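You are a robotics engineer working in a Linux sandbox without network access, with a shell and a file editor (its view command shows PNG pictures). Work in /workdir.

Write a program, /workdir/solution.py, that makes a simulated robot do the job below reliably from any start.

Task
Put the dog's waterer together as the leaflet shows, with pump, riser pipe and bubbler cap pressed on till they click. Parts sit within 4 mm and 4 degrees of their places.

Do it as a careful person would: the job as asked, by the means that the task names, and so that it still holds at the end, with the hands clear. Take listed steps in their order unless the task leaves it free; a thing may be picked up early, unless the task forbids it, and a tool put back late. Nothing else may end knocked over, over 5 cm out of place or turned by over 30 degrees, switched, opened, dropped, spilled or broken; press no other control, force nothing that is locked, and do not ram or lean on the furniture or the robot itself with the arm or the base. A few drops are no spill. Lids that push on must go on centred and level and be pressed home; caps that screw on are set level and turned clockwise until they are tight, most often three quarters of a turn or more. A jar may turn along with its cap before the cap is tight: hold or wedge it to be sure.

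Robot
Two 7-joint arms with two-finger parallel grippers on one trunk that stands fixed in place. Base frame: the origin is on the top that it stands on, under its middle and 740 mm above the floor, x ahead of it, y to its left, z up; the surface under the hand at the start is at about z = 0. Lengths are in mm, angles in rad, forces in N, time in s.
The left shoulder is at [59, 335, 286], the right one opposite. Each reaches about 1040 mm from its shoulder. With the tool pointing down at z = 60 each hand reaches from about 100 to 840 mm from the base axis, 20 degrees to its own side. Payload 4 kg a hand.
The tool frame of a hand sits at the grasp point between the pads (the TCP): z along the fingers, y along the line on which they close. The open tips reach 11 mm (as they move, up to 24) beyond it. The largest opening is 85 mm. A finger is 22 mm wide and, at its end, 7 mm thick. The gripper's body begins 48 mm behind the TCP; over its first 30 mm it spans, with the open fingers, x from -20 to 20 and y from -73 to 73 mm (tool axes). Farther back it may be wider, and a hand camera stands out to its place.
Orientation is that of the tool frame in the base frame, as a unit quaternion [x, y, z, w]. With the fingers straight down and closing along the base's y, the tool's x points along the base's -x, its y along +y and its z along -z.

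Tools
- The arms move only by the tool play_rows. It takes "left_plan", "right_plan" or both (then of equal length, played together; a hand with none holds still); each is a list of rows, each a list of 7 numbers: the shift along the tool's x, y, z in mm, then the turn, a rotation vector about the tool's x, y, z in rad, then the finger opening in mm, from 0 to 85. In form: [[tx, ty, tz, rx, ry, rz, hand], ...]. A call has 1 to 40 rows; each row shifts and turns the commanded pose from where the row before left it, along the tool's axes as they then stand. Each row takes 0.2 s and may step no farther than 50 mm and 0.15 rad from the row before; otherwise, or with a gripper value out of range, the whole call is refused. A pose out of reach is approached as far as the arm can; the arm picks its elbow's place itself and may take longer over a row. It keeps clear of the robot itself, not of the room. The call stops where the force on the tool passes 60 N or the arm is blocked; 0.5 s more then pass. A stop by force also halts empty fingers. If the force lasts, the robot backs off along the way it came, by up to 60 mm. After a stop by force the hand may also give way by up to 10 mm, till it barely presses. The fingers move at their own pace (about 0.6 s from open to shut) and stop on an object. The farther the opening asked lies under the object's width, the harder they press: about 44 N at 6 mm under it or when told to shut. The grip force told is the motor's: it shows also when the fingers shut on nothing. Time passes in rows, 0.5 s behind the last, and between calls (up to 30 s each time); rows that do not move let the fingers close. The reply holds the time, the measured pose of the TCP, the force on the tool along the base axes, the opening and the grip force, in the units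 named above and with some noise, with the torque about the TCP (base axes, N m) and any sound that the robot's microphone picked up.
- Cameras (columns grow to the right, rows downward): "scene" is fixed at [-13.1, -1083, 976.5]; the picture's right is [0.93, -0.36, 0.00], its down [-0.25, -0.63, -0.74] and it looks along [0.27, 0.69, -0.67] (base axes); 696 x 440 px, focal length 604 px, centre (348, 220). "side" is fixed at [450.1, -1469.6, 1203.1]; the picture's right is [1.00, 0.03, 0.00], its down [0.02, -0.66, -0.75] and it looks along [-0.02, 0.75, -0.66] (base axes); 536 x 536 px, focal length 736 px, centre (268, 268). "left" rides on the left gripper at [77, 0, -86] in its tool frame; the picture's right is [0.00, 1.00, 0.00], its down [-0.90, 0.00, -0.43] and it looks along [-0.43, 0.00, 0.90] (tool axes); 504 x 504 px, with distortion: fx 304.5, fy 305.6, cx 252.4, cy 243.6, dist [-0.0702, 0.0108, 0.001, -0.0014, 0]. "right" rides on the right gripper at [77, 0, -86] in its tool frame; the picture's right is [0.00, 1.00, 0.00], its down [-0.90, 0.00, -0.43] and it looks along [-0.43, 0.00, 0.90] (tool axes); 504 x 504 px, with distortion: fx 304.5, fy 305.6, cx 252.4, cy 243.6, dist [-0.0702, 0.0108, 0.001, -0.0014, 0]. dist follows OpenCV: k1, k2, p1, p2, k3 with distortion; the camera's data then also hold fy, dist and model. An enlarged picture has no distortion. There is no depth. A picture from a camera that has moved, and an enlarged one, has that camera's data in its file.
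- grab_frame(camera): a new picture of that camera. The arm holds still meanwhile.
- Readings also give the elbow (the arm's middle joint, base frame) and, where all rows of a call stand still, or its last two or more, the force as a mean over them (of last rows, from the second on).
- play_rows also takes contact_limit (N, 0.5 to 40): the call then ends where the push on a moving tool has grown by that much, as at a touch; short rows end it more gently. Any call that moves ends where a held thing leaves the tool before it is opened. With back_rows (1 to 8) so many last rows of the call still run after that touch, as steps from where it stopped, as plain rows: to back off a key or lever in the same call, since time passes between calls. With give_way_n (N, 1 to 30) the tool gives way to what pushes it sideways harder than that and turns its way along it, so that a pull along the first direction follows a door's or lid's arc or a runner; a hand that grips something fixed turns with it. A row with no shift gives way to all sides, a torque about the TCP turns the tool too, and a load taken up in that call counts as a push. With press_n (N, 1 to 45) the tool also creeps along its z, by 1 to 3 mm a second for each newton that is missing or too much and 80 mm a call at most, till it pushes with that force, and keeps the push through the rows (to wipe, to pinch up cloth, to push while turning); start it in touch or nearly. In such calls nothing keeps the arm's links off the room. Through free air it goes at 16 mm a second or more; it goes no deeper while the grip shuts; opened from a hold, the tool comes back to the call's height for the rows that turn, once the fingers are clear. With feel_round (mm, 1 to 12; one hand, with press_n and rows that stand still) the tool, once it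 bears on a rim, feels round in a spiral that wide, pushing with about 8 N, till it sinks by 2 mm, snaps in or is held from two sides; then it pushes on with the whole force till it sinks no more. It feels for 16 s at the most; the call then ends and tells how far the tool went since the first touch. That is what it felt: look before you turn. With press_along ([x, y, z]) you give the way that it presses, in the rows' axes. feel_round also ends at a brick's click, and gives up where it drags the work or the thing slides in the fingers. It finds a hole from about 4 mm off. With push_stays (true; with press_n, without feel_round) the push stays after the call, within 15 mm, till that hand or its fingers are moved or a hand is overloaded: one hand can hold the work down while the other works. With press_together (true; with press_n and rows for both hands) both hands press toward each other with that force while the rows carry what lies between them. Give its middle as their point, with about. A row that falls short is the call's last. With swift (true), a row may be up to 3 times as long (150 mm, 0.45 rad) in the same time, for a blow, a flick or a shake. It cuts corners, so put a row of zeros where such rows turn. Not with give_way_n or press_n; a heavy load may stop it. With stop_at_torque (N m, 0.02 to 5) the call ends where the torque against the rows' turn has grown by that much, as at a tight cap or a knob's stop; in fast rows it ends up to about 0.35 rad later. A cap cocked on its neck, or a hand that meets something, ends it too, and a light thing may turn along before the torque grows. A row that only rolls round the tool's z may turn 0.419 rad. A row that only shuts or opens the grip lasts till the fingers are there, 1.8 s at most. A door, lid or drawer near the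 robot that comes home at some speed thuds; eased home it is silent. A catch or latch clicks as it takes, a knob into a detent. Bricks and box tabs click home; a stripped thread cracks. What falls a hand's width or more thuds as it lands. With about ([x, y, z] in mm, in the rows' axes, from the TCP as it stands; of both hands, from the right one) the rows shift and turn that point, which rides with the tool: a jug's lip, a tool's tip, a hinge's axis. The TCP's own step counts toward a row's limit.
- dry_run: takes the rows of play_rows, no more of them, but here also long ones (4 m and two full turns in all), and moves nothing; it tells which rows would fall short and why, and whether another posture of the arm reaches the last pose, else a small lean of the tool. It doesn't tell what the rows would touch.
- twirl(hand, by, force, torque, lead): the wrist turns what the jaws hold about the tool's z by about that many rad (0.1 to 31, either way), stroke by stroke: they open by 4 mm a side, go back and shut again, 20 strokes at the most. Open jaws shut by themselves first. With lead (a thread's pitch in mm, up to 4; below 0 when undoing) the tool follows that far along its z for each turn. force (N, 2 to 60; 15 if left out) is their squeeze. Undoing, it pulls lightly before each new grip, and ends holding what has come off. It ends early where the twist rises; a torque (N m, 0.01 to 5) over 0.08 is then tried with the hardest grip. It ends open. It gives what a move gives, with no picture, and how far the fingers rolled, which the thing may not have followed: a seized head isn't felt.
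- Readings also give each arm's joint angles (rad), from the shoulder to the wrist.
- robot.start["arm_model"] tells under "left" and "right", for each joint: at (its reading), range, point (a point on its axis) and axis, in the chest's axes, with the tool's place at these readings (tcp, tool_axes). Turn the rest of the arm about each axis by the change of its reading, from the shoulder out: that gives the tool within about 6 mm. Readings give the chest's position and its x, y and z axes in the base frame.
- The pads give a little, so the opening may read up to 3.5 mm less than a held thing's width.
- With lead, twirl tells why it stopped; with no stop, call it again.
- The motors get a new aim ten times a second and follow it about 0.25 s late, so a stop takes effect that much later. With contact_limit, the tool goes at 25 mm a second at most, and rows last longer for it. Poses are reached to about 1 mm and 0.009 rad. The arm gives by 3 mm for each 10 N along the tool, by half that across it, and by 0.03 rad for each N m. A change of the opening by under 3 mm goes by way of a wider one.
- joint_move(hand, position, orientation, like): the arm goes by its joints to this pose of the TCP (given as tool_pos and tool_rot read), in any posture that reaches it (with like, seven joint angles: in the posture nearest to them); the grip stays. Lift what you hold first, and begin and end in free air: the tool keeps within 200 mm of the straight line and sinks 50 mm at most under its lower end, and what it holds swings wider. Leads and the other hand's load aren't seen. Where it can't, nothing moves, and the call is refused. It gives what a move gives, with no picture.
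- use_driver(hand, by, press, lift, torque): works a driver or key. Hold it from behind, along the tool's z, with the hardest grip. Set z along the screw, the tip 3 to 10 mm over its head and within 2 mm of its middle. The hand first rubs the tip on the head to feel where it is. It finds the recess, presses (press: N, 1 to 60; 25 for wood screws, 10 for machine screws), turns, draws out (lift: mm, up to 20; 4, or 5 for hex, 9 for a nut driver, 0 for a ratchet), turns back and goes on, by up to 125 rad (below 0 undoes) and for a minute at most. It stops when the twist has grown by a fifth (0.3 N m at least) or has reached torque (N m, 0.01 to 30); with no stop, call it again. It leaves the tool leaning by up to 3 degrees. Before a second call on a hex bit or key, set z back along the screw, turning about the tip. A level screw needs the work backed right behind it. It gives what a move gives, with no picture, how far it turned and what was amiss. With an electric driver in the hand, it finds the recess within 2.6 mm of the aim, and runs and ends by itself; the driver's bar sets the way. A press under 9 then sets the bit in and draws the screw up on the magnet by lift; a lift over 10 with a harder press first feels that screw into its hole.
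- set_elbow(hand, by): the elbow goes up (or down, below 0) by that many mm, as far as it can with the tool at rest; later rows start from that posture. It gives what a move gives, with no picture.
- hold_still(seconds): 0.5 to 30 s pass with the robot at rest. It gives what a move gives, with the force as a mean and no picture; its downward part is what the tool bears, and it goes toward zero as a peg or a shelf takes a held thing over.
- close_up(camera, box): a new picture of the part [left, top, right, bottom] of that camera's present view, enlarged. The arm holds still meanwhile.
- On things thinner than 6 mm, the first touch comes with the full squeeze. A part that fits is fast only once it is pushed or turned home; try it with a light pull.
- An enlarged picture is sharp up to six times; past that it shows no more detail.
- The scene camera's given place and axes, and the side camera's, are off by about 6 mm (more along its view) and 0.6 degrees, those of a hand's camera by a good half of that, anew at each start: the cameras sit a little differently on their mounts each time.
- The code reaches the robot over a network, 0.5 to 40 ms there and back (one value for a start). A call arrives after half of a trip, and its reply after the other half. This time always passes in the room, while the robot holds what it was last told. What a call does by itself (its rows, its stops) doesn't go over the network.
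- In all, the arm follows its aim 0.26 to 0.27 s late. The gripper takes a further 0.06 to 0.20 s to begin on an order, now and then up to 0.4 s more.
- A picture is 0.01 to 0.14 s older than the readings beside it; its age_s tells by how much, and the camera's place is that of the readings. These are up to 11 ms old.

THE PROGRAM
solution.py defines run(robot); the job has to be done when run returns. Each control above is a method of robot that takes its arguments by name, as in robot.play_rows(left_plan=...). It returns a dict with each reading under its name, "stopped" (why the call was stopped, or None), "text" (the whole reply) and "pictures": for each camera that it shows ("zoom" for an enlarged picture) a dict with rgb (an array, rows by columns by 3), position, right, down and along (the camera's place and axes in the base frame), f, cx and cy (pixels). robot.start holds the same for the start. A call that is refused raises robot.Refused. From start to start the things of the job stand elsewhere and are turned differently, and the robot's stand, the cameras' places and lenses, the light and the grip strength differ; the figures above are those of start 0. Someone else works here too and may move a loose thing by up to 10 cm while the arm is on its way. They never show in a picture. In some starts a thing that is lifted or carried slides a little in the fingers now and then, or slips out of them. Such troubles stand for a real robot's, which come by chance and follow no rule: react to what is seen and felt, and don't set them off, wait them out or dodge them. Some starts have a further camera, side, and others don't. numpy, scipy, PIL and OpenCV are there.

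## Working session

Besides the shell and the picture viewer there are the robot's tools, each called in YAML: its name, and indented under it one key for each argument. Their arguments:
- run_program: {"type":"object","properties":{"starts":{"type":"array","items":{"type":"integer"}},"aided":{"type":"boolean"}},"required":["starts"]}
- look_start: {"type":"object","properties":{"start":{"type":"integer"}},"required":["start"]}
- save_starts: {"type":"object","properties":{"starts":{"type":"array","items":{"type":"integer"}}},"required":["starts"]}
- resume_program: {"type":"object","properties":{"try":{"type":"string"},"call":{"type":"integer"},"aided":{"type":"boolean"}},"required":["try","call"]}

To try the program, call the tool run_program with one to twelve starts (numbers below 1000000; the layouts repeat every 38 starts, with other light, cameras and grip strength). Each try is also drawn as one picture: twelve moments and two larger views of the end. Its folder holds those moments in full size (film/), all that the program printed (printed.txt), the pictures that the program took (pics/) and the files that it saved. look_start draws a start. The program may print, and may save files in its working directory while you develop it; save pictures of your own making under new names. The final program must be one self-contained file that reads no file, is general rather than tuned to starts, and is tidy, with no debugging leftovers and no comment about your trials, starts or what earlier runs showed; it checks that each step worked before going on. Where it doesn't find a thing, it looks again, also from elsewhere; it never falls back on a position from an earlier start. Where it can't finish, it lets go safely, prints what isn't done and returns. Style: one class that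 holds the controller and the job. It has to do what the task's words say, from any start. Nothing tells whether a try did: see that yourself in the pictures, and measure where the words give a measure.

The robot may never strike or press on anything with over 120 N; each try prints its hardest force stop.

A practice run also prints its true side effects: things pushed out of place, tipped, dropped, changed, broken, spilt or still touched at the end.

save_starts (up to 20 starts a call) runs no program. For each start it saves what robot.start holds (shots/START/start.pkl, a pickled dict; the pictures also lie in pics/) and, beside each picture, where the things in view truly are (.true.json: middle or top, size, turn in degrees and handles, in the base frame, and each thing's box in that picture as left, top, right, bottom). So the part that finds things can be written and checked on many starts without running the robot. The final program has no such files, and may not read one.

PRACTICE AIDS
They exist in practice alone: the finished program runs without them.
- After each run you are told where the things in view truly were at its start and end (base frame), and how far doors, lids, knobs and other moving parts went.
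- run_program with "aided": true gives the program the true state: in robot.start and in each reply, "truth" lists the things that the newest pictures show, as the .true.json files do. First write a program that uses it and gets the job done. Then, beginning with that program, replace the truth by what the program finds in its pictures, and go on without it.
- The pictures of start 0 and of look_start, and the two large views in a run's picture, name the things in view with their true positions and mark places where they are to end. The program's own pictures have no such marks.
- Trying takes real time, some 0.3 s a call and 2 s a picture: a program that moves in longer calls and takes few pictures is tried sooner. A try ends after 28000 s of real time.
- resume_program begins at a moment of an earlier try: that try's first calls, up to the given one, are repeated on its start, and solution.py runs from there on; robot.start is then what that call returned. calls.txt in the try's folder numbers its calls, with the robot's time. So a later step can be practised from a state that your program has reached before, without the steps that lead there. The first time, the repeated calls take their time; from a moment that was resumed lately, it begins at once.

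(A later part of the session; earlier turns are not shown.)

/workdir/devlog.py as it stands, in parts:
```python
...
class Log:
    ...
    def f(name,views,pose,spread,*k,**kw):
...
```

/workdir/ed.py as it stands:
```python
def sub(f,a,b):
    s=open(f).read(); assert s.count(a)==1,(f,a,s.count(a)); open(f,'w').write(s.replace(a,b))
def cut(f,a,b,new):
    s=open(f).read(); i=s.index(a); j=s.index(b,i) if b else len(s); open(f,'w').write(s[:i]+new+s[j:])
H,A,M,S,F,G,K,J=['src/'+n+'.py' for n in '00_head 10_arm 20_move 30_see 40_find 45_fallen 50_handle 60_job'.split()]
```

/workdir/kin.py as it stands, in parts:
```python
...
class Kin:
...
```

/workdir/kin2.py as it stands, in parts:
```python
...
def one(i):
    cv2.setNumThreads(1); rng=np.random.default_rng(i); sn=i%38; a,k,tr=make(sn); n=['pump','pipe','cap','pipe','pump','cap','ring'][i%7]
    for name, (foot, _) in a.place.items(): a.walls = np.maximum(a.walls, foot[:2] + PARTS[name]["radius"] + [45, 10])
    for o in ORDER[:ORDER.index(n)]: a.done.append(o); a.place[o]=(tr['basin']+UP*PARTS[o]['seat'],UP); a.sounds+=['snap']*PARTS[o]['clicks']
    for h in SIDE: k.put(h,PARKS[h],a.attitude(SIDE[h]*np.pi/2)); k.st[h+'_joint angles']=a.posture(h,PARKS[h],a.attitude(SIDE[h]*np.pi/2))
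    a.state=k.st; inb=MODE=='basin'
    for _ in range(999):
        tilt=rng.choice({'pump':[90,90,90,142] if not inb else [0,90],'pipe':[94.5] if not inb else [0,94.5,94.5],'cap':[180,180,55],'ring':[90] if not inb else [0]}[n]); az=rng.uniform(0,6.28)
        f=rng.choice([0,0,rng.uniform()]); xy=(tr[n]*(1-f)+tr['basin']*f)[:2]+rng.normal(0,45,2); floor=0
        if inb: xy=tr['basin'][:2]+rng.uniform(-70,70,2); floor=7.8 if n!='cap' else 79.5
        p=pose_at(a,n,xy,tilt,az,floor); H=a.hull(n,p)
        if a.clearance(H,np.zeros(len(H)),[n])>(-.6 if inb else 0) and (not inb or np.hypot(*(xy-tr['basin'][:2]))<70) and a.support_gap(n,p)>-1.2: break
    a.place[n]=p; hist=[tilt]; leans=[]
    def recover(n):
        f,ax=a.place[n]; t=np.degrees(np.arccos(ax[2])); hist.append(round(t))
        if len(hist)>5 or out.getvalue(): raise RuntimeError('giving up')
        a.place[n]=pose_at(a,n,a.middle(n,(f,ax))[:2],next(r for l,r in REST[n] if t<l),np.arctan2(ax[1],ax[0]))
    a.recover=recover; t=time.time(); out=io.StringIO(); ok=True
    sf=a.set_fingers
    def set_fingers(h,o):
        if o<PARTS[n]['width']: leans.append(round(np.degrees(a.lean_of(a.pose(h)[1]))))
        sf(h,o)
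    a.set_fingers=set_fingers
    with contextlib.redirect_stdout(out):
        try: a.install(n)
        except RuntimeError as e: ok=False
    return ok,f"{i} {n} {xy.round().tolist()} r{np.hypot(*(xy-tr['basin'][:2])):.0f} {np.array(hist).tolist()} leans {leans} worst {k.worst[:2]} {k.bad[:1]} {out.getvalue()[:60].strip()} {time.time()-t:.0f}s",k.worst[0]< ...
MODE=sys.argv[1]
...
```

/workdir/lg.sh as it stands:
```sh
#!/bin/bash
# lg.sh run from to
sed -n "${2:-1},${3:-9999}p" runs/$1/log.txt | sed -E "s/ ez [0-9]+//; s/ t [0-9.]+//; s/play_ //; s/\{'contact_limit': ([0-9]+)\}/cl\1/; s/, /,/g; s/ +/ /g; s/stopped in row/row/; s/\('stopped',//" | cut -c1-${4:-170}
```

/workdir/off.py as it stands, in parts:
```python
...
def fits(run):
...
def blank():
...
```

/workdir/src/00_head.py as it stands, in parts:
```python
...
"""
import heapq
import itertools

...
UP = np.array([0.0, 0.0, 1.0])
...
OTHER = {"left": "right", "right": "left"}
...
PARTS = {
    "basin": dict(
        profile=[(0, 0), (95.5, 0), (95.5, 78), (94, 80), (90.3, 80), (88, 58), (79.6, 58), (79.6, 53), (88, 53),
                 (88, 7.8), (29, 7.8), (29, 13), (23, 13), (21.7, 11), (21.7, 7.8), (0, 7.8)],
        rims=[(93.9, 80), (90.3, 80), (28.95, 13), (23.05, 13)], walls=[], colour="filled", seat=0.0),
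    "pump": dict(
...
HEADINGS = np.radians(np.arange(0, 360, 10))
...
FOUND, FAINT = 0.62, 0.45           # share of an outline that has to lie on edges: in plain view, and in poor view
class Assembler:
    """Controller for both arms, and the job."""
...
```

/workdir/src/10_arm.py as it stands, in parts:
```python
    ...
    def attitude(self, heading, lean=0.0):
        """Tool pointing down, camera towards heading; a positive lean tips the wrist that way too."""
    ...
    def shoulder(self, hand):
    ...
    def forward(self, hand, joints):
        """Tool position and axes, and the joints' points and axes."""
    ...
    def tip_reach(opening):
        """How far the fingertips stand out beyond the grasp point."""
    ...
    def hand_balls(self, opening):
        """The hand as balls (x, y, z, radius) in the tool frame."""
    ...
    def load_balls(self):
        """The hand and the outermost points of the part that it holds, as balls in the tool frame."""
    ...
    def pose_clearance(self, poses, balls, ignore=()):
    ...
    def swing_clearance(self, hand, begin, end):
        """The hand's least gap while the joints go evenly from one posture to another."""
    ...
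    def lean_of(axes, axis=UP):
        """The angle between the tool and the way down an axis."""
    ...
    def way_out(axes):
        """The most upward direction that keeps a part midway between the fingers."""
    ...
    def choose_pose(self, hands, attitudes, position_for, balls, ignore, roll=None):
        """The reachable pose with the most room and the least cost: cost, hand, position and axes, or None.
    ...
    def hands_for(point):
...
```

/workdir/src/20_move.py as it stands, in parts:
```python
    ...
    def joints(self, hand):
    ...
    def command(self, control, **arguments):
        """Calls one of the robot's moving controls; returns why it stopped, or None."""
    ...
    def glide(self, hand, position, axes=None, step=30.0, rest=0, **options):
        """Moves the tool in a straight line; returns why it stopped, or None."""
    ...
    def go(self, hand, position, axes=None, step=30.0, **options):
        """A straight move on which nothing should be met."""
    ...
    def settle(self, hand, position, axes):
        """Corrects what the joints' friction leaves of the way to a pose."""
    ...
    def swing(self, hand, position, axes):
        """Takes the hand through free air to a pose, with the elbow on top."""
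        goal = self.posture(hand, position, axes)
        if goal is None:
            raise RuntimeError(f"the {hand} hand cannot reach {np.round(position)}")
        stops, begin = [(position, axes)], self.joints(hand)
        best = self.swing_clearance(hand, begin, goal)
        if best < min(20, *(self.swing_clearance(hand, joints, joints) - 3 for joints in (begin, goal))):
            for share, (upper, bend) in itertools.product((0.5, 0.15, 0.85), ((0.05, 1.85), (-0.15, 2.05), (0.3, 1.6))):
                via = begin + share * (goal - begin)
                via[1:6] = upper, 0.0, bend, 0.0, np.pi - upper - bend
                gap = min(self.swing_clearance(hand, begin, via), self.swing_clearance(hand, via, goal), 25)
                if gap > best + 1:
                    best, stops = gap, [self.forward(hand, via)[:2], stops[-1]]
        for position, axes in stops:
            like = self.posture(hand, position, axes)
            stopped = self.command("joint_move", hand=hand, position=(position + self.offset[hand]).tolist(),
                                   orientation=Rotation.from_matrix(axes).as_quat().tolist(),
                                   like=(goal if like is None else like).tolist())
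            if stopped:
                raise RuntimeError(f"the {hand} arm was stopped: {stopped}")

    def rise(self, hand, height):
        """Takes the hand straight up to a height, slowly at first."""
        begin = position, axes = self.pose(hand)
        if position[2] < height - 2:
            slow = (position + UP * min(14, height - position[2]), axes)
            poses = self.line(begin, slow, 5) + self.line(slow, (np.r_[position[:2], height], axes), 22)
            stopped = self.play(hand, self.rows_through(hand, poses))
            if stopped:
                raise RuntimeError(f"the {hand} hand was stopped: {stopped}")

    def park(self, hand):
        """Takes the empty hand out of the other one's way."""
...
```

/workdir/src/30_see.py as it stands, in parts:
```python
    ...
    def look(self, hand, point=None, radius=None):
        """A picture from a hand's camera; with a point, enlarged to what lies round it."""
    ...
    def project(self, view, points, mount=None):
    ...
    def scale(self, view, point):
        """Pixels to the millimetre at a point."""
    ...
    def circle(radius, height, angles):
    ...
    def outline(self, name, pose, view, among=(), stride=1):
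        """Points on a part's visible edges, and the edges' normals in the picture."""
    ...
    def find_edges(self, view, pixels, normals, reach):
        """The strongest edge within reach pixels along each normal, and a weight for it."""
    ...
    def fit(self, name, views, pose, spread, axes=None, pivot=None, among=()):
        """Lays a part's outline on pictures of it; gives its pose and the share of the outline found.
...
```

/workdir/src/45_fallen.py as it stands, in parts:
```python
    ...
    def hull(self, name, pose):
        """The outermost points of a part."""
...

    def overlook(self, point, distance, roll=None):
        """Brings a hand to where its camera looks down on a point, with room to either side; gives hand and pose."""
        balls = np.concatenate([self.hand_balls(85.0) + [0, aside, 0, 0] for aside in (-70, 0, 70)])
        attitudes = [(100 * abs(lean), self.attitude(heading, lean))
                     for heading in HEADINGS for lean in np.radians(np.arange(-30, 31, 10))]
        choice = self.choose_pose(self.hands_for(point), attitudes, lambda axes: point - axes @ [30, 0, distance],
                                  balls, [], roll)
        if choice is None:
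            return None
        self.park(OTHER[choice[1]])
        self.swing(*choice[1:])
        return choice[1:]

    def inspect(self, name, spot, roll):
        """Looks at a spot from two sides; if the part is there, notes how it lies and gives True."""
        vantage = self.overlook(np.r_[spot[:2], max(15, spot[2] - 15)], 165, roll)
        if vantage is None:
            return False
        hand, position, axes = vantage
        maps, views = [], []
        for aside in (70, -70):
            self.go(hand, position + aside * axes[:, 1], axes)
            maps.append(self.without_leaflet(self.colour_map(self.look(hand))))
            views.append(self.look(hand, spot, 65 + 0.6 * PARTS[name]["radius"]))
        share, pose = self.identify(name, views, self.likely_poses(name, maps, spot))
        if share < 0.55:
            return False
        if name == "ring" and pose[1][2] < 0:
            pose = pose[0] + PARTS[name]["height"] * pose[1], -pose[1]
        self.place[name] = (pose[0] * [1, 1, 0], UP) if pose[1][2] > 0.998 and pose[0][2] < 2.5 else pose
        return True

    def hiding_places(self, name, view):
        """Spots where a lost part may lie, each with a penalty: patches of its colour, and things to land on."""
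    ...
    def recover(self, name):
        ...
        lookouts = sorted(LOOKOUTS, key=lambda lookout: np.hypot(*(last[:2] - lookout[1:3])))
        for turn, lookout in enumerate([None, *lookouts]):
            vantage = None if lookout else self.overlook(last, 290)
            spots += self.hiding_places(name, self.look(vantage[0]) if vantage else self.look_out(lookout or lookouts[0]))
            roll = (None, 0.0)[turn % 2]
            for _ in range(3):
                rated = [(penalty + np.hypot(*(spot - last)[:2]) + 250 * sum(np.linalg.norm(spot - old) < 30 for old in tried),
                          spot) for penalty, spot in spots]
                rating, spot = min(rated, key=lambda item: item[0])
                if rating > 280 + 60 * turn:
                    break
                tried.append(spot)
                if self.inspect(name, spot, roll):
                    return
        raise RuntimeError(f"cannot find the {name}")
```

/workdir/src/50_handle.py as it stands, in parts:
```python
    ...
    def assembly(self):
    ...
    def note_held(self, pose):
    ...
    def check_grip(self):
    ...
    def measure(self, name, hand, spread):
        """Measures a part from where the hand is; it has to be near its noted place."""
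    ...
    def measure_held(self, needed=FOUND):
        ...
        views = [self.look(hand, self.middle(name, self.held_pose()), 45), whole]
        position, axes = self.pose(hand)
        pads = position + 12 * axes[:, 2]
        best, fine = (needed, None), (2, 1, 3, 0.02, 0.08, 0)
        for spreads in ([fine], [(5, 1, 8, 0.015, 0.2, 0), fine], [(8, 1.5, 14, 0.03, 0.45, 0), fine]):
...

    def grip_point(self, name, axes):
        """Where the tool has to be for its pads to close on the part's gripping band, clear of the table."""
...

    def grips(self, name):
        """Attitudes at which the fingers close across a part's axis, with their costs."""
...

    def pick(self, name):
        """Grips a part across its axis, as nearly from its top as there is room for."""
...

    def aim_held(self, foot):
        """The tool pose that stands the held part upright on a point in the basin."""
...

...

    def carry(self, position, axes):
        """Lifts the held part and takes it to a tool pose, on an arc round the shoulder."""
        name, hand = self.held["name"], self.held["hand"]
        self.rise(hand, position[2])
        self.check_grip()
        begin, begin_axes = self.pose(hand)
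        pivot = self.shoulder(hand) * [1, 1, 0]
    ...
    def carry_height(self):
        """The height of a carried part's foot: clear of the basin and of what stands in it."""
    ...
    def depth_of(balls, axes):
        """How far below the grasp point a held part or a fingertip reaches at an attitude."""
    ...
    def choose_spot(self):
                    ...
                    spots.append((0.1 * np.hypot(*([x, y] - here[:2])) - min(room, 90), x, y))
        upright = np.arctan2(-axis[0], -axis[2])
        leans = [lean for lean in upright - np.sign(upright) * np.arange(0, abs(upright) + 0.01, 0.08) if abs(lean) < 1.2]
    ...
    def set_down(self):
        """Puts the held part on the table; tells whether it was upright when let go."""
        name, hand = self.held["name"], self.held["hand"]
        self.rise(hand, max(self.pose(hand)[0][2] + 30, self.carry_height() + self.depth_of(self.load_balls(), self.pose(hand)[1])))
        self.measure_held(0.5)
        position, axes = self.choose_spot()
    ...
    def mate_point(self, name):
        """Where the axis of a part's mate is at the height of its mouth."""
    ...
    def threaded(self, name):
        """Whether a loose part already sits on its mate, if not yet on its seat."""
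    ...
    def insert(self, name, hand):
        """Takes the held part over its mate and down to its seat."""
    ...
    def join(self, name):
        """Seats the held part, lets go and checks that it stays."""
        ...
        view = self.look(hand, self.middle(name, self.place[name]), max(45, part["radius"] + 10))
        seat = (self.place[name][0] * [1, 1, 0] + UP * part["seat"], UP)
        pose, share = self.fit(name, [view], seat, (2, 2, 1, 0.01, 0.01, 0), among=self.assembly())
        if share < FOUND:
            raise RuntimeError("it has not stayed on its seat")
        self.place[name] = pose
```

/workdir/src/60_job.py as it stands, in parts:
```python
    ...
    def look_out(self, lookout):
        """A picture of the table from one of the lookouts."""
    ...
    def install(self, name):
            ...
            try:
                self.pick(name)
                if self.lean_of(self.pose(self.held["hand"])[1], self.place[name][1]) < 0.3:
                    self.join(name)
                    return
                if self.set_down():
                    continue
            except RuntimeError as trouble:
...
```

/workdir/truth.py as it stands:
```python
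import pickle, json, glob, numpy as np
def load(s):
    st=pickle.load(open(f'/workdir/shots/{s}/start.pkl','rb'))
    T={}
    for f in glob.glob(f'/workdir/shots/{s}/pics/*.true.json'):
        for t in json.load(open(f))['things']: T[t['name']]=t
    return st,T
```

View /workdir/v/a.png

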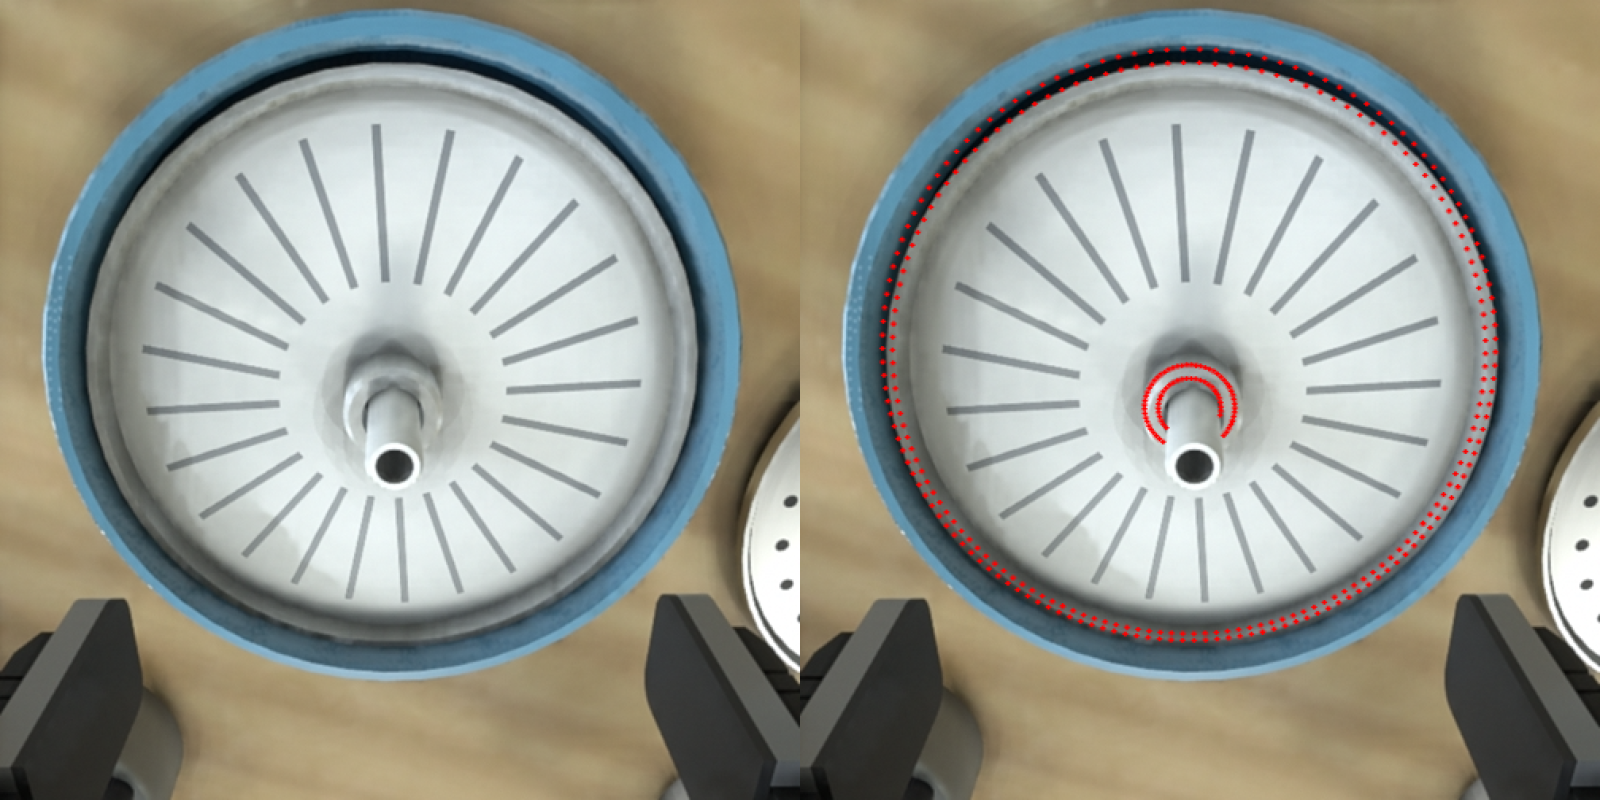

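```bash
cd /workdir && tail -n 14 runs/021_start28/log.txt | cut -c1-140; tail -n 8 runs/021_start28/calls.txt | cut -c1-330; n=$(grep -n "INJECTED 0.93" runs/021_start24/log.txt | cut -d: -f1); ./lg.sh 021_start24 $((n+12)) $((n+85)) 140 | grep -v "shot\|RECOVER"
```

```text
378 joint r 1  t 734.0 [369.8, -219.9, 320.0] F [0.5, 0.3, 0.3] op 85.1 0.0 ez 704 
    shot 38
381 joint r 1  t 737.5 [250.0, -106.9, 239.6] F [-1.6, -1.2, 0.3] op 85.1 0.1 ez 706 
382 play_ r 3  t 738.6 [207.2, -160.5, 241.0] F [0.4, -0.8, 0.2] op 85.1 0.0 ez 702 
    shot 39
387 play_ r 5  t 742.3 [296.8, -51.5, 240.2] F [-0.4, -0.4, 0.7] op 85.1 0.0 ez 697 
    shot 40
    identify tray 0.48 (array([239.23, -80.19,  67.96]), array([ 0.01, -0.12,  0.99]))
392 joint_move REFUSED it found no way there; nothing moved
PRINT   tray found None true ([236, -76, 68], 0) calls 302 392
PRINT Stopped: joint_move was refused: it found no way there; nothing moved.
393 joint r 1  t 768.7 [349.5, -400.1, 289.7] F [0.1, -0.5, 1.5] op 85.1 0.0 ez 704 
PRINT Not put in: tray, filter, dish, cap.
PRINT sn sn calls 393
385 740.7 s play_rows
386 740.7 s close_up
387 742.3 s play_rows
388 743.0 s play_rows
389 743.1 s grab_frame
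390 744.3 s play_rows
391 744.4 s close_up
392 768.7 s joint_move
 identify pipe 0.9 (array([200.02, -0.07, 9. ]),array([ 0.32, 0.95,-0.07]))
PRINT pipe found ([200,0,9],94) true ([200,0,9],94) calls 147 162
163 joint r 1 [191.0,32.9,121.6] F [0.4,-0.4,0.2] op 85.2 0.0 
164 r 2 [191.0,32.8,121.5] F [-0.07,0.02,-0.09] op 32.1 0.0 
 fit#14 pipe right mid [199.53 -0.26 9. ] moved [-0.49 -0.19 0. ] tilt 94.2 q 0.98 true [200.0,0.0,9.0] tilt 94
167 r 3 [199.5,27.8,70.7] F [0.2,-0.5,0.7] op 32.1 0.1 
168 r 9 cl5 [207.7,30.2,29.9] F [-0.2,0.0,0.3] op 32.1 0.2 
 fit#15 pipe right mid [199.07 -1.52 9. ] moved [-0.45 -1.26 0. ] tilt 94.2 q 0.97 true [200.0,0.0,9.0] tilt 94
171 r 1 [205.7,27.5,27.9] F [0.0,0.4,0.1] op 32.1 0.1 
172 r 1 [206.3,27.6,28.7] F [-0.2,-0.6,0.8] op 32.1 0.0 
173 r 1 [205.6,26.6,28.6] F [-0.1,1.2,-0.2] op 32.1 0.0 
174 r 2 [205.8,26.6,28.5] F [0.01,-0.46,-0.17] op 13.8 30.0 
175 r 7 [205.7,25.5,125.4] F [-0.1,-0.9,-0.1] op 13.8 29.7 
 fit#16 pipe right mid [199.77 -2.8 106.13] moved [-0.03 -0.14 -0.08] tilt 93.0 q 0.92 true [200.0,-1.0,106.0] tilt 93
180 joint r 1 [424.1,-274.3,151.5] F [0.3,-0.5,-0.6] op 4.2 0.1 ['stopped (right hand): the held thing left the tool; the commanded pose is 
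PRINT The pipe: the right arm was stopped: stopped (right hand): the held thing left the tool; the commanded pose is now the measured one.
181 r 2 [424.1,-274.2,151.4] F [0.24,-0.03,-0.05] op 32.1 0.1 
182 r 7 [425.8,-273.6,241.5] F [0.9,-0.5,-0.1] op 32.1 0.0 
183 r 2 [425.9,-273.6,241.1] F [-0.3,0.05,0.13] op 85.1 0.1 
185 joint r 1 [419.5,-254.2,289.8] F [-0.1,-0.5,0.3] op 85.1 0.1 
188 joint r 1 [443.2,-248.5,180.0] F [0.3,0.6,-0.9] op 85.1 0.0 
189 r 3 [373.7,-260.6,180.6] F [0.3,-0.3,0.4] op 85.1 0.0 
194 r 5 [513.6,-234.8,180.4] F [0.3,-0.4,-0.5] op 85.1 0.1 
 identify pipe 0.77 (array([ 450.26,-285.49, 16.17]),array([ 0.5 ,-0.82,-0.26]))
PRINT pipe found ([450,-285,16],105) true ([450,-285,16],105) calls 183 198
199 joint r 1 [465.4,-310.3,121.4] F [-0.3,-0.5,-0.7] op 85.1 0.2 
200 r 2 [465.4,-310.3,121.4] F [0.17,-0.06,-0.06] op 32.5 0.0 
 fit#17 pipe right mid [ 449.98 -285.52 16.17] moved [-0.28 -0.03 0. ] tilt 105.0 q 0.98 true [450.0,-285.0,16.0] tilt 105
203 r 2 [464.6,-309.8,87.3] F [-0.4,-0.7,-0.6] op 32.5 0.1 
204 r 13 cl5 [466.9,-310.5,25.4] F [0.8,0.3,-0.4] op 32.5 0.0 
 fit#18 pipe right mid [ 450.53 -285.8 16.17] moved [ 0.55 -0.28 0. ] tilt 105.0 q 0.9 true [450.0,-285.0,16.0] tilt 105
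207 r 1 [465.7,-310.9,25.7] F [0.4,0.1,-0.9] op 32.5 0.0 
208 r 2 [465.7,-311.0,26.2] F [0.14,0.04,0.35] op 14.1 27.3 
209 r 7 [465.7,-310.0,122.7] F [0.0,0.7,0.2] op 4.8 0.0 
PRINT The pipe: it is not between the fingers.
210 r 2 [465.6,-309.9,122.5] F [-0.29,-0.12,0.04] op 31.9 0.0 
211 r 7 [466.8,-310.5,210.5] F [0.5,0.5,-0.2] op 31.9 0.1 
212 r 2 [466.9,-310.4,210.5] F [0.27,0.01,0.15] op 85.2 0.0 
214 joint r 1 [445.4,-255.1,290.2] F [0.0,0.8,-0.4] op 85.2 0.1 
217 joint r 1 [446.5,-300.5,179.7] F [-1.0,0.5,-1.0] op 85.2 0.2 
218 r 3 [386.7,-332.9,181.2] F [0.7,0.1,0.2] op 85.2 0.0 
223 r 5 [507.1,-266.3,177.5] F [0.4,0.1,0.2] op 85.2 0.0 
 identify pipe 0.87 (array([ 432.46,-324.53, 16. ]),array([ 0.96,-0.12,-0.26]))
PRINT pipe found ([432,-325,16],105) true ([432,-324,16],105) calls 212 227
228 joint r 1 [460.7,-328.0,120.9] F [-0.3,0.0,-0.4] op 85.2 0.1 
229 r 2 [460.8,-327.9,121.1] F [0.02,-0.14,-0.11] op 32.5 0.1 
 fit#19 pipe right mid [ 432.74 -324.26 16. ] moved [0.28 0.26 0. ] tilt 105.1 q 0.78 true [432.0,-324.0,16.0] tilt 105
232 r 2 [462.4,-326.0,86.4] F [-0.6,0.4,-0.2] op 32.5 0.0 
233 r 13 cl5 [459.3,-327.1,26.0] F [0.3,-0.5,-0.4] op 32.5 0.0 
 fit#20 pipe right mid [ 431.63 -324.06 16. ] moved [-1.1 0.2 0. ] tilt 105.1 q 0.81 true [432.0,-324.0,16.0] tilt 105
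236 r 1 [460.3,-328.8,26.6] F [0.5,-0.4,-0.8] op 32.5 0.1 
237 r 1 [460.6,-327.8,26.5] F [-0.2,-1.3,0.1] op 32.5 0.1 
238 r 2 [460.5,-327.9,26.4] F [0.1,0.09,-0.13] op 14.0 33.2 
239 r 7 [461.3,-327.6,123.3] F [0.0,-0.7,-0.9] op 14.0 33.4 
 fit#21 pipe right mid [ 432.06 -323.78 112.97] moved [-0.42 0.12 -0.01] tilt 104.8 q 0.92 true [433.0,-324.0,113.0] tilt 105
244 joint r 1 [492.9,-423.0,164.2] F [-0.1,-0.1,0.3] op 14.0 33.1 
245 r 5 [494.3,-421.6,89.1] F [0.0,0.1,-0.4] op 14.0 33.1 
246 r 13 cl3 [490.9,-423.9,62.9] F [-0.4,-0.2,0.7] op 13.3 31.9 ['row 13 (right hand): TOUCH; t')]
247 r 2 [490.9,-423.9,62.9] F [-0.09,-0.15,-0.01] op 32.4 0.2 
248 r 8 [490.6,-425.1,184.7] F [-0.8,0.0,0.3] op 32.4 0.2 
249 r 2 [491.0,-424.3,184.8] F [-0.29,-0.11,0.04] op 84.8 0.1 
250 joint r 1 [488.4,-441.7,160.9] F [0.2,-0.2,-0.8] op 84.8 0.1 
251 r 2 [488.6,-441.7,161.4] F [-0.2,0.29,0.02] op 31.9 0.1 
 fit#22 pipe right mid [ 488.92 -440.91 38. ] moved [0.21 0.38 0. ] tilt 0.0 q 0.93 true [489.0,-441.0,38.0] tilt 0
254 r 2 [490.5,-440.8,126.1] F [-0.1,-0.2,-0.1] op 31.9 0.2 
255 r 12 cl5 [488.1,-440.6,65.4] F [0.1,1.0,-1.3] op 31.9 0.1 
```

```bash
cd /workdir && export OMP_NUM_THREADS=1 OPENBLAS_NUM_THREADS=1 && python - <<'EOF'
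from ed import *
# swing: split a refused move
cut(M,'        stops, begin = [(position, axes)], self.joints(hand)','    def rise(','''        stops, begin = [(position, axes, goal)], self.joints(hand)
        best = self.swing_clearance(hand, begin, goal)
        if best < min(20, *(self.swing_clearance(hand, joints, joints) - 3 for joints in (begin, goal))):
            for share, (upper, bend) in itertools.product((0.5, 0.15, 0.85), ((0.05, 1.85), (-0.15, 2.05), (0.3, 1.6))):
                via = begin + share * (goal - begin)
                via[1:6] = upper, 0.0, bend, 0.0, np.pi - upper - bend
                gap = min(self.swing_clearance(hand, begin, via), self.swing_clearance(hand, via, goal), 25)
                if gap > best + 1:
                    best, stops = gap, [(position, axes, goal), (*self.forward(hand, via)[:2], via)]
        refusals = 0
        while stops:
            position, axes, like = stops[-1]
            try:
                stopped = self.command("joint_move", hand=hand, position=(position + self.offset[hand]).tolist(),
                                       orientation=Rotation.from_matrix(axes).as_quat().tolist(), like=like.tolist())
            except RuntimeError:
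                refusals += 1
                if refusals > 3:
                    raise
                halfway = (self.joints(hand) + like) / 2
                stops.append((*self.forward(hand, halfway)[:2], halfway))
                continue
            if stopped:
                raise RuntimeError(f"the {hand} arm was stopped: {stopped}")
            stops.pop()

''')
cut(K,'    def grip_point(self','    def grips(self','''    def pad_point(self, name, height, axes, width):
        """Where the tool has to be for its pads to close on a part at some height, clear of what that lies on."""
        foot, axis = self.place[name]
        tips = foot + axis * height + 8 * axes[:, 2]
        lowest = tips[2] - np.abs(axes[2, :2]) @ [11, width / 2 + 16]
        ground = max(self.hull(name, self.place[name])[:, 2].min(), 0)
        return tips + UP * np.clip(ground + 2 - lowest, 0, 9) - self.tip_reach(width) * axes[:, 2]

    def grip_point(self, name, axes):
        """Where the tool has to be for its pads to close on a part's gripping band."""
        part, slant = PARTS[name], self.lean_of(axes, self.place[name][1])
        return self.pad_point(name, part["tips"] + max(8, 8 * np.cos(slant) + 11 * np.sin(slant)), axes, part["width"])

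''')
cut(K,'    def pick(self, name):','    def aim_held(','''    def reach_for(self, name, hand, axes, opening, position_for):
        """Brings the open fingers round a part, measuring it on the way."""
        position, out = position_for(axes), self.way_out(axes)
        over = self.hull(name, self.place[name])[:, 2].max() - position[2] + self.tip_reach(opening - 18)
        clear = (self.carry_height() + 15 - position[2]) * (np.hypot(*(position - self.place["basin"][0])[:2]) < 160)
        self.park(OTHER[hand])
        self.swing(hand, position + out * max(over + 50, 95, clear + 10), axes)
        self.set_fingers(hand, opening)
        self.measure(name, hand, 10)
        position = position_for(axes)
        self.go(hand, position + out * max(over + 25, clear), axes, step=20)
        stopped = self.glide(hand, position, axes, step=5, contact_limit=5)
        if stopped and np.linalg.norm(self.pose(hand)[0] - position) > 4:
            raise RuntimeError("the fingers met something on their way")
        self.measure(name, hand, 3)
        if not stopped:
            self.settle(hand, position_for(axes), axes)

    def take(self, name, hand, opening):
        """Closes the fingers on a part."""
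        self.held = dict(name=name, hand=hand, width=PARTS[name]["width"])
        self.note_held(self.place[name])
        self.set_fingers(hand, opening)

    def pick(self, name):
        """Grips a part across its axis, as nearly from its top as there is room for; False if there is none."""
        width, position_for = PARTS[name]["width"], functools.partial(self.grip_point, name)
        for opening in (width + 18, width + 9):
            choice = self.choose_pose(self.hands_for(self.place[name][0]), self.grips(name), position_for,
                                      self.hand_balls(opening), [name])
            if choice:
                self.reach_for(name, choice[1], choice[3], opening, position_for)
                self.take(name, choice[1], width - 10)
                self.check_grip()
                return True
        return False

    def pull_clear(self, name):
        """Grips a part that is hemmed in whichever way round it can be got at, and puts it where there is room."""
        foot, axis = self.place[name]
        attitudes = [self.attitude(heading, lean) for heading in HEADINGS for lean in np.radians(np.arange(-40, 41, 5))]
        attitudes = [(60 * self.lean_of(axes) + 40 * np.sin(2 * np.arccos(abs(axes[:, 1] @ axis))), axes)
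                     for axes in attitudes]
        options = []
        for opening, share in itertools.product((85.0, 70.0, 56.0, 42.0), (0.5, 0.85) if name == "pipe" else (0.5,)):
            position_for = functools.partial(self.pad_point, name, share * PARTS[name]["height"], width=opening - 20)
            across = [(cost, axes) for cost, axes in attitudes if share == 0.5 or abs(axes[:, 1] @ axis) < 0.6]
            choice = self.choose_pose(self.hands_for(foot), across, position_for, self.hand_balls(opening), [])
            if choice:
                options.append((choice[0], choice[1], choice[3], opening, position_for))
        if not options:
            raise RuntimeError("no hand has room to grip it")
        _, hand, *grip = min(options, key=lambda option: option[0])
        self.reach_for(name, hand, *grip)
        self.take(name, hand, 0.0)
        self.held["width"] = max(self.state[hand + "_opening"], 10.0)
        self.check_grip()
        self.set_down()

''')
sub(H,'import heapq\n','import functools\nimport heapq\n')
sub(K,'upright = np.arctan2(-axis[0], -axis[2])','upright = np.arctan2(-axis[0], -axis[2]) * (abs(axis[1]) < 0.3)')
cut(K,'        seat = (self.place[name][0] * [1, 1, 0]','            raise RuntimeError("it has not stayed','''        share, pose = self.fit_seated(name, [view], self.place[name][0])
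        if share < FAINT:
''')
sub(G,'    def overlook(self','''    def fit_seated(self, name, views, point):
        """Fits a part as sitting on its seat, close to a point; gives the best share and its pose."""
        seat, best = np.r_[point[:2], PARTS[name]["seat"]], (-1.0, None)
        for shift in (np.zeros(3), *self.circle(1.4, 0, HEADINGS[::6])):
            pose, share = self.fit(name, views, (seat + shift, UP), (0.8, 0.8, 0.8, 0.006, 0.006, 0), among=self.assembly())
            best = max(best, (share, pose), key=lambda result: result[0])
            if share > 0.7:
                break
        return best

    def overlook(self''')
sub(G,'''        if share < 0.55:
            return False''','''        if np.hypot(*(spot - self.mate_point(name))[:2]) < 45:
            share, pose = max((share, pose), self.fit_seated(name, views, self.mate_point(name)), key=lambda result: result[0])
        if share < 0.55:
            return False''')
sub(J,'''                self.pick(name)
                if self.lean_of(self.pose(self.held["hand"])[1], self.place[name][1]) < 0.3:
                    self.join(name)
                    return
                if self.set_down():
''','''                if not self.pick(name):
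                    self.pull_clear(name)
                elif self.lean_of(self.pose(self.held["hand"])[1], self.place[name][1]) < 0.3:
                    self.join(name)
                    return
                elif self.set_down():
''')
sub('kin2.py','if o<PARTS[n][\'width\']: leans.append(round(np.degrees(a.lean_of(a.pose(h)[1]))))','if o<PARTS[n][\'width\']: leans.append(round(np.degrees(a.lean_of(a.pose(h)[1])))+1000*(o==0))')
sub('kin2.py',"k.worst[0]<3 or bool(k.bad) or len(hist)>2","k.worst[0]<0 or len(hist)>3 or max(leans+[0])>999")
EOF
time python kin2.py table 0 50; time python kin2.py basin 0 42
```

```text
True 0 pump [515.0, -541.0] r549 [142, 28] leans [60, 0] worst (-0.0, 'rows') []  10s
True 1 pipe [448.0, -397.0] r378 [94.5] leans [33, 0] worst (16.0, 'rows') []  3s
True 21 pump [368.0, -248.0] r146 [90, 90] leans [1000, 33, 0] worst (4.0, 'rows') [('ik', 'pump', [450.0, -452.0, 28.0])]  14s
True 26 cap [667.0, -201.0] r361 [55, 32] leans [1025, 0] worst (2.4, 'rows') []  22s
50 50
True 0 pump [408.0, -2.0] r60 [90, 37] leans [1000, 0] worst (-20.2, 'rows') []  25s
True 1 pipe [246.0, -24.0] r47 [94.5, 82.0, 9.0] leans [1020, 20, 0] worst (1.6, 'rows') []  28s
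True 3 pipe [383.0, 1.0] r51 [94.5, 18.0] leans [23, 0] worst (-0.7, 'rows') []  7s
True 6 ring [420.0, 60.0] r60 [0, 0] leans [1040, 0] worst (-0.8, 'rows') []  29s
False 8 pipe [246.0, 37.0] r61 [94.5, 94.0] leans [] worst (99, '') [] The pipe: no hand has room to grip it. 27s
True 10 pipe [316.0, -107.0] r57 [94.5, 32.0] leans [20, 40, 0] worst (-0.5, 'rows') []  14s
True 13 ring [394.0, -75.0] r58 [0] leans [32, 0] worst (-1.2, 'rows') []  8s
False 15 pipe [344.0, 31.0] r62 [94.5, 94.0] leans [] worst (99, '') [] The pipe: no hand has room to grip it. 28s
False 20 ring [348.0, -103.0] r59 [0, 0] leans [] worst (99, '') [] The ring: no hand has room to grip it. 22s
True 27 ring [286.0, -155.0] r58 [0] leans [32, 0] worst (-0.8, 'rows') []  6s
False 28 pump [214.0, -22.0] r58 [90, 14, 0] leans [28, 0] worst (-22.8, 'swing') [('ik', 'pump', [555.0, 241.0, 185.0])] The pump: there is no free way to carry it. 8s
True 29 pipe [291.0, 2.0] r69 [94.5, 12.0] leans [1020, 0] worst (-9.8, 'rows') []  29s
True 31 pipe [307.0, -69.0] r51 [94.5, 32.0, 9.0] leans [20, 20, 0] worst (-0.2, 'rows') []  10s
True 32 pump [424.0, 9.0] r64 [0] leans [20, 8] worst (-1.8, 'rows') []  9s
False 34 ring [336.0, -26.0] r59 [0, 0] leans [] worst (99, '') [] The ring: no hand has room to grip it. 21s
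True 35 pump [368.0, -95.0] r58 [90, 86] leans [1010, 37, 0] worst (-21.2, 'rows') []  24s
True 38 pipe [383.0, 7.0] r41 [94.5, 87.0, 18.0] leans [1010, 12, 0] worst (4.9, 'rows') []  31s
True 39 pump [217.0, -108.0] r55 [90, 88] leans [1005, 24, 0] worst (-2.2, 'rows') [('ik', 'pump', [410.0, 67.0, 185.0])]  24s
True 41 ring [308.0, -71.0] r57 [0] leans [28, 0] worst (-1.0, 'rows') []  6s
37 42
real	3m18.803s
user	6m23.630s
sys	0m1.477s

real	4m33.393s
user	8m23.172s
sys	0m1.140s
```

```bash
cd /workdir && export OMP_NUM_THREADS=1 OPENBLAS_NUM_THREADS=1 && python - <<'EOF'
from ed import *
sub(K,'''    def carry(self, position, axes):
        """Lifts the held part and takes it to a tool pose, on an arc round the shoulder."""
        name, hand = self.held["name"], self.held["hand"]
        self.rise(hand, position[2])
        self.check_grip()
''','''    def lift(self, height):
        """Takes the held part up, edging out from under whatever is in its way."""
        name, hand = self.held["name"], self.held["hand"]
        (position, axes), balls = self.pose(hand), self.load_balls()

        def merit(aside):
            way = [(position + aside * min(rise / 20, 1) + rise * UP, axes) for rise in (*range(8, 60, 4), 70, 85, 100)]
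            return min(self.pose_clearance(way, balls, [name]), 3) - 0.1 * np.linalg.norm(aside)

        aside = max((shift for size in (0, 7, 14, 24) for shift in self.circle(size, 0, HEADINGS[::3])), key=merit)
        if aside.any() and not self.threaded(name):
            self.go(hand, position + aside + 20 * UP, step=5, contact_limit=8)
        self.rise(hand, height)
        self.check_grip()

    def carry(self, position, axes):
        """Lifts the held part and takes it to a tool pose, on an arc round the shoulder."""
        name, hand = self.held["name"], self.held["hand"]
        self.lift(position[2])
''')
sub(K,'''        self.rise(hand, max(self.pose(hand)[0][2] + 30, self.carry_height() + self.depth_of(self.load_balls(), self.pose(hand)[1])))
''','''        position, axes = self.pose(hand)
        self.lift(max(position[2] + 30, self.carry_height() + self.depth_of(self.load_balls(), axes)))
''')
cut(G,'''        for turn, lookout in enumerate([None, *lookouts]):''','        raise RuntimeError(f"cannot find the {name}")','''        for turn, lookout in enumerate([None, *lookouts]):
            try:
                vantage = None if lookout else self.overlook(last, 290)
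                spots += self.hiding_places(name, self.look(vantage[0]) if vantage else self.look_out(lookout or lookouts[0]))
                for _ in range(3):
                    rated = [(penalty + np.hypot(*(spot - last)[:2]) + 250 * sum(np.linalg.norm(spot - old) < 30 for old in tried),
                              spot) for penalty, spot in spots]
                    rating, spot = min(rated, key=lambda item: item[0])
                    if rating > 280 + 60 * turn:
                        break
                    tried.append(spot)
                    if self.inspect(name, spot, (None, 0.0)[turn % 2]):
                        return
            except RuntimeError as trouble:
                print(f"Looking for the {name}: {trouble}.")
''')
EOF
time python kin2.py basin 0 42 | grep -v "^True.*worst ([0-9]"; python - <<'EOF'
import sys; sys.path.insert(0,'/workdir')
from off import *
F=fits('021_start28'); a=blank(); f=F[23]; a.mount=f['mount']; a.done=['pump','ring','pipe']; a.place=dict(f['kw']['among'])
for d in ([0,0,0],[1.5,1,0],[-1,1,0]): print(a.fit_seated('tray',f['views'],f['pose'][0]+d))
EOF
```

```text
True 0 pump [408.0, -2.0] r60 [90, 37] leans [1000, 0] worst (-16.8, 'rows') []  25s
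True 3 pipe [383.0, 1.0] r51 [94.5, 18.0] leans [23, 0] worst (-0.7, 'rows') []  6s
True 6 ring [420.0, 60.0] r60 [0, 0] leans [1040, 0] worst (-0.8, 'rows') []  30s
False 8 pipe [246.0, 37.0] r61 [94.5, 94.0] leans [] worst (99, '') [] The pipe: no hand has room to grip it. 26s
True 13 ring [394.0, -75.0] r58 [0] leans [32, 0] worst (-1.5, 'rows') []  8s
False 15 pipe [344.0, 31.0] r62 [94.5, 94.0] leans [] worst (99, '') [] The pipe: no hand has room to grip it. 27s
False 20 ring [348.0, -103.0] r59 [0, 0] leans [] worst (99, '') [] The ring: no hand has room to grip it. 24s
True 27 ring [286.0, -155.0] r58 [0] leans [32, 0] worst (-1.5, 'rows') []  7s
False 28 pump [214.0, -22.0] r58 [90, 14, 0] leans [28, 0] worst (-22.7, 'swing') [('ik', 'pump', [555.0, 241.0, 185.0])] The pump: there is no free way to carry it. 9s
True 29 pipe [291.0, 2.0] r69 [94.5, 12.0] leans [1020, 0] worst (-9.0, 'rows') []  29s
True 32 pump [424.0, 9.0] r64 [0] leans [20, 8] worst (-1.8, 'rows') []  12s
False 34 ring [336.0, -26.0] r59 [0, 0] leans [] worst (99, '') [] The ring: no hand has room to grip it. 22s
True 35 pump [368.0, -95.0] r58 [90, 86] leans [1010, 37, 0] worst (-17.5, 'rows') []  23s
True 41 ring [308.0, -71.0] r57 [0] leans [28, 0] worst (-1.5, 'rows') []  5s
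37 42
(0.6422535211267606, (array([235.8 , -76.64,  59.01]), array([0., 0., 1.])))
(0.45251396648044695, (array([238.11, -74.32,  58.83]), array([0., 0., 1.])))
(0.6373937677053825, (array([235.72, -76.53,  58.99]), array([0., 0., 1.])))
real	4m44.290s
user	8m59.075s
sys	0m1.521s
```

```bash
cd /workdir && export OMP_NUM_THREADS=1 OPENBLAS_NUM_THREADS=1 && sed -i 's/(0.8, 0.8, 0.8, 0.006, 0.006, 0)/(0.3, 0.3, 0.5, 0.005, 0.005, 0)/' src/45_fallen.py && python - <<'EOF'
import sys; sys.path.insert(0,'/workdir')
from off import *
F=fits('021_start28'); a=blank(); f=F[23]; a.mount=f['mount']; a.done=['pump','ring','pipe']; a.place=dict(f['kw']['among'])
for d in ([0,0,0],[1.5,1,0],[-1,1,0]): print(a.fit_seated('tray',f['views'],f['pose'][0]+d))
EOF
cat > t15.py <<'EOF'
import sys; I=sys.argv[1:]; sys.argv=['','basin']
from kin2 import *
import kin
nt=Kin.note
def note(s,h,poses,tag):
    w=s.worst; nt(s,h,poses,tag)
    if s.worst!=w and s.worst[0]<-2: print(s.worst,poses[0][0].round(),len(poses),s.a.opening[h],s.a.held and s.a.held['width'],s.a.place['basin'][0],round(np.degrees(s.a.lean_of(poses[-1][1]))),file=sys.stderr)
Kin.note=note
for i in I: print(one(int(i))[1])
EOF
python t15.py 0 28 29
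```

```text
(0.6095505617977528, (array([235.88, -76.47,  58.79]), array([0., 0., 1.])))
(0.4157303370786517, (array([236.47, -76.44,  58.81]), array([0., 0., 1.])))
(0.632768361581921, (array([235.78, -76.53,  58.82]), array([0., 0., 1.])))
0 pump [408.0, -2.0] r60 [90, 37] leans [1000, 0] worst (-16.8, 'rows') []  20s
28 pump [214.0, -22.0] r58 [90, 14, 0] leans [28, 0] worst (-22.7, 'swing') [('ik', 'pump', [555.0, 241.0, 185.0])] The pump: there is no free way to carry it. 7s
29 pipe [291.0, 2.0] r69 [94.5, 12.0] leans [1020, 0] worst (-9.0, 'rows') []  21s(-16.8, 'rows', 'pump', 'right', [432.0, -2.0, 58.0]) [411.  -2.  41.] 7 0.0 42.0 [350. -17.   0.] 0
(-22.7, 'swing', 'pump', 'left', [555.0, 241.0, 138.0]) [267. 220. 291.] 30 32.0 42.0 [238. -75.   0.] 56
(-9.0, 'rows', 'pipe', 'left', [237.0, 1.0, 50.0]) [258.   1.  33.] 7 0.0 14.0 [358.  17.   0.] 20
```

```bash
cd /workdir && export OMP_NUM_THREADS=1 OPENBLAS_NUM_THREADS=1 && cat >> t15.py <<'EOF'
lf=Assembler.lift
def lift(a,h):
    n,hand=a.held['name'],a.held['hand']; (p,R),b=a.pose(hand),a.load_balls()
    for s in ([0,0,0],[-14,0,0],[24,0,0]):
        print(s,[round(a.pose_clearance([(p+np.array(s)*min(r/20,1)+r*UP,R)],b,[n])) for r in (0,8,12,16,20,28,40,60,100)],[round(a.pose_clearance([(p+np.array(s)*min(r/20,1)+r*UP,R)],b[b[:,3]>0],[n])) for r in (0,8,12,16,20,28,40,60,100)],file=sys.stderr)
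    Assembler.lift=lf; lf(a,h)
Assembler.lift=lift
one(0)
EOF
python t15.py
```

```text
[0, 0, 0] [-20, -20, -20, -16, -12, -4, -3, 0, 36] [-20, -20, -20, -16, -12, -4, -3, 0, 37]
[-14, 0, 0] [-20, -16, -13, -10, -6, -1, 2, 13, 39] [-20, -16, -13, -10, -6, -1, 2, 13, 39]
[24, 0, 0] [-20, -11, -6, -3, -4, -4, -4, -3, 29] [-20, -11, -6, -1, 5, 7, 7, 7, 38]
(-16.8, 'rows', 'pump', 'right', [432.0, -2.0, 58.0]) [411.  -2.  41.] 7 0.0 42.0 [350. -17.   0.] 0
```

```bash
cd /workdir && export OMP_NUM_THREADS=1 OPENBLAS_NUM_THREADS=1 && cat > t16.py <<'EOF'
# per-rim hit rates and radial bias for the tray
from off import *
import sys,re
from collections import defaultdict
a=blank(); R=defaultdict(list); ims=[]
for run in sorted(glob.glob('runs/02[01]_*')):
    run=run[5:]
    for i,f in enumerate(fits(run)):
        if f['name']!='tray': continue
        a.mount=f['mount']; v=f['views'][0]; kind=(len(f['views']),f['spread'][0]); pose=f['result']
        if run=='021_start28' and i>22 or kind==(2,7): continue
        for rim in [(87.2,10),(84.4,10),(84.4,3),(8.7,20),(12.5,20),(14,17.5),(14,3)]:
            PARTS['tray']['rims']=[rim]
            pts,nr=a.outline('tray',pose,v,f['kw'].get('among',()))
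            if len(pts)<10: continue
            px=a.project(v,pts); sc=a.scale(v,pts.mean(0)); fd,w=a.find_edges(v,px,nr,max(2.5,.5*sc)); m=((fd-px)*nr).sum(1)/sc
            R[kind,rim].append((len(pts),np.mean((np.abs(m)<max(.3,.9/sc))&(w>.15)),np.mean(w)))
for k in sorted(R): v=np.array(R[k]); print(k,len(v),'n',v[:,0].mean().round(),'hit mean/min',v[:,1].mean().round(2),v[:,1].min().round(2),'w',v[:,2].mean().round(2))
EOF
python t16.py
```

```text
((1, 2), (8.7, 20)) 12 n 29.0 hit mean/min 0.95 0.68 w 1.0
((1, 2), (12.5, 20)) 12 n 48.0 hit mean/min 0.67 0.42 w 0.75
((1, 2), (14, 3)) 12 n 31.0 hit mean/min 0.37 0.16 w 0.76
((1, 2), (14, 17.5)) 12 n 52.0 hit mean/min 0.59 0.42 w 0.71
((1, 2), (84.4, 3)) 12 n 140.0 hit mean/min 0.36 0.27 w 0.88
((1, 2), (84.4, 10)) 12 n 140.0 hit mean/min 0.64 0.44 w 0.81
((1, 2), (87.2, 10)) 12 n 140.0 hit mean/min 0.98 0.81 w 1.0
((1, 3), (8.7, 20)) 18 n 43.0 hit mean/min 0.91 0.09 w 0.91
((1, 3), (12.5, 20)) 18 n 62.0 hit mean/min 0.84 0.26 w 0.81
((1, 3), (14, 3)) 18 n 31.0 hit mean/min 0.62 0.0 w 0.72
((1, 3), (14, 17.5)) 18 n 43.0 hit mean/min 0.75 0.18 w 0.8
((1, 3), (84.4, 3)) 3 n 20.0 hit mean/min 0.2 0.1 w 0.67
((1, 3), (84.4, 10)) 3 n 19.0 hit mean/min 0.0 0.0 w 0.3
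((1, 3), (87.2, 10)) 3 n 19.0 hit mean/min 0.0 0.0 w 0.96
((1, 10), (8.7, 20)) 18 n 43.0 hit mean/min 1.0 1.0 w 1.0
((1, 10), (12.5, 20)) 18 n 62.0 hit mean/min 0.75 0.6 w 0.83
((1, 10), (14, 3)) 18 n 31.0 hit mean/min 0.65 0.26 w 0.87
((1, 10), (14, 17.5)) 18 n 52.0 hit mean/min 0.83 0.69 w 0.8
((1, 10), (84.4, 3)) 3 n 23.0 hit mean/min 0.58 0.48 w 0.84
((1, 10), (84.4, 10)) 3 n 14.0 hit mean/min 0.08 0.0 w 1.0
((1, 10), (87.2, 10)) 2 n 11.0 hit mean/min 0.0 0.0 w 1.0
((2, 2), (8.7, 20)) 13 n 43.0 hit mean/min 1.0 0.98 w 1.0
((2, 2), (12.5, 20)) 13 n 57.0 hit mean/min 0.83 0.71 w 0.81
((2, 2), (14, 3)) 13 n 27.0 hit mean/min 0.57 0.19 w 0.75
((2, 2), (14, 17.5)) 13 n 28.0 hit mean/min 0.8 0.55 w 0.81
((2, 2), (84.4, 3)) 3 n 12.0 hit mean/min 0.5 0.08 w 0.81
((2, 2), (84.4, 10)) 3 n 12.0 hit mean/min 0.67 0.0 w 0.68
((2, 2), (87.2, 10)) 3 n 11.0 hit mean/min 0.78 0.33 w 1.0
```

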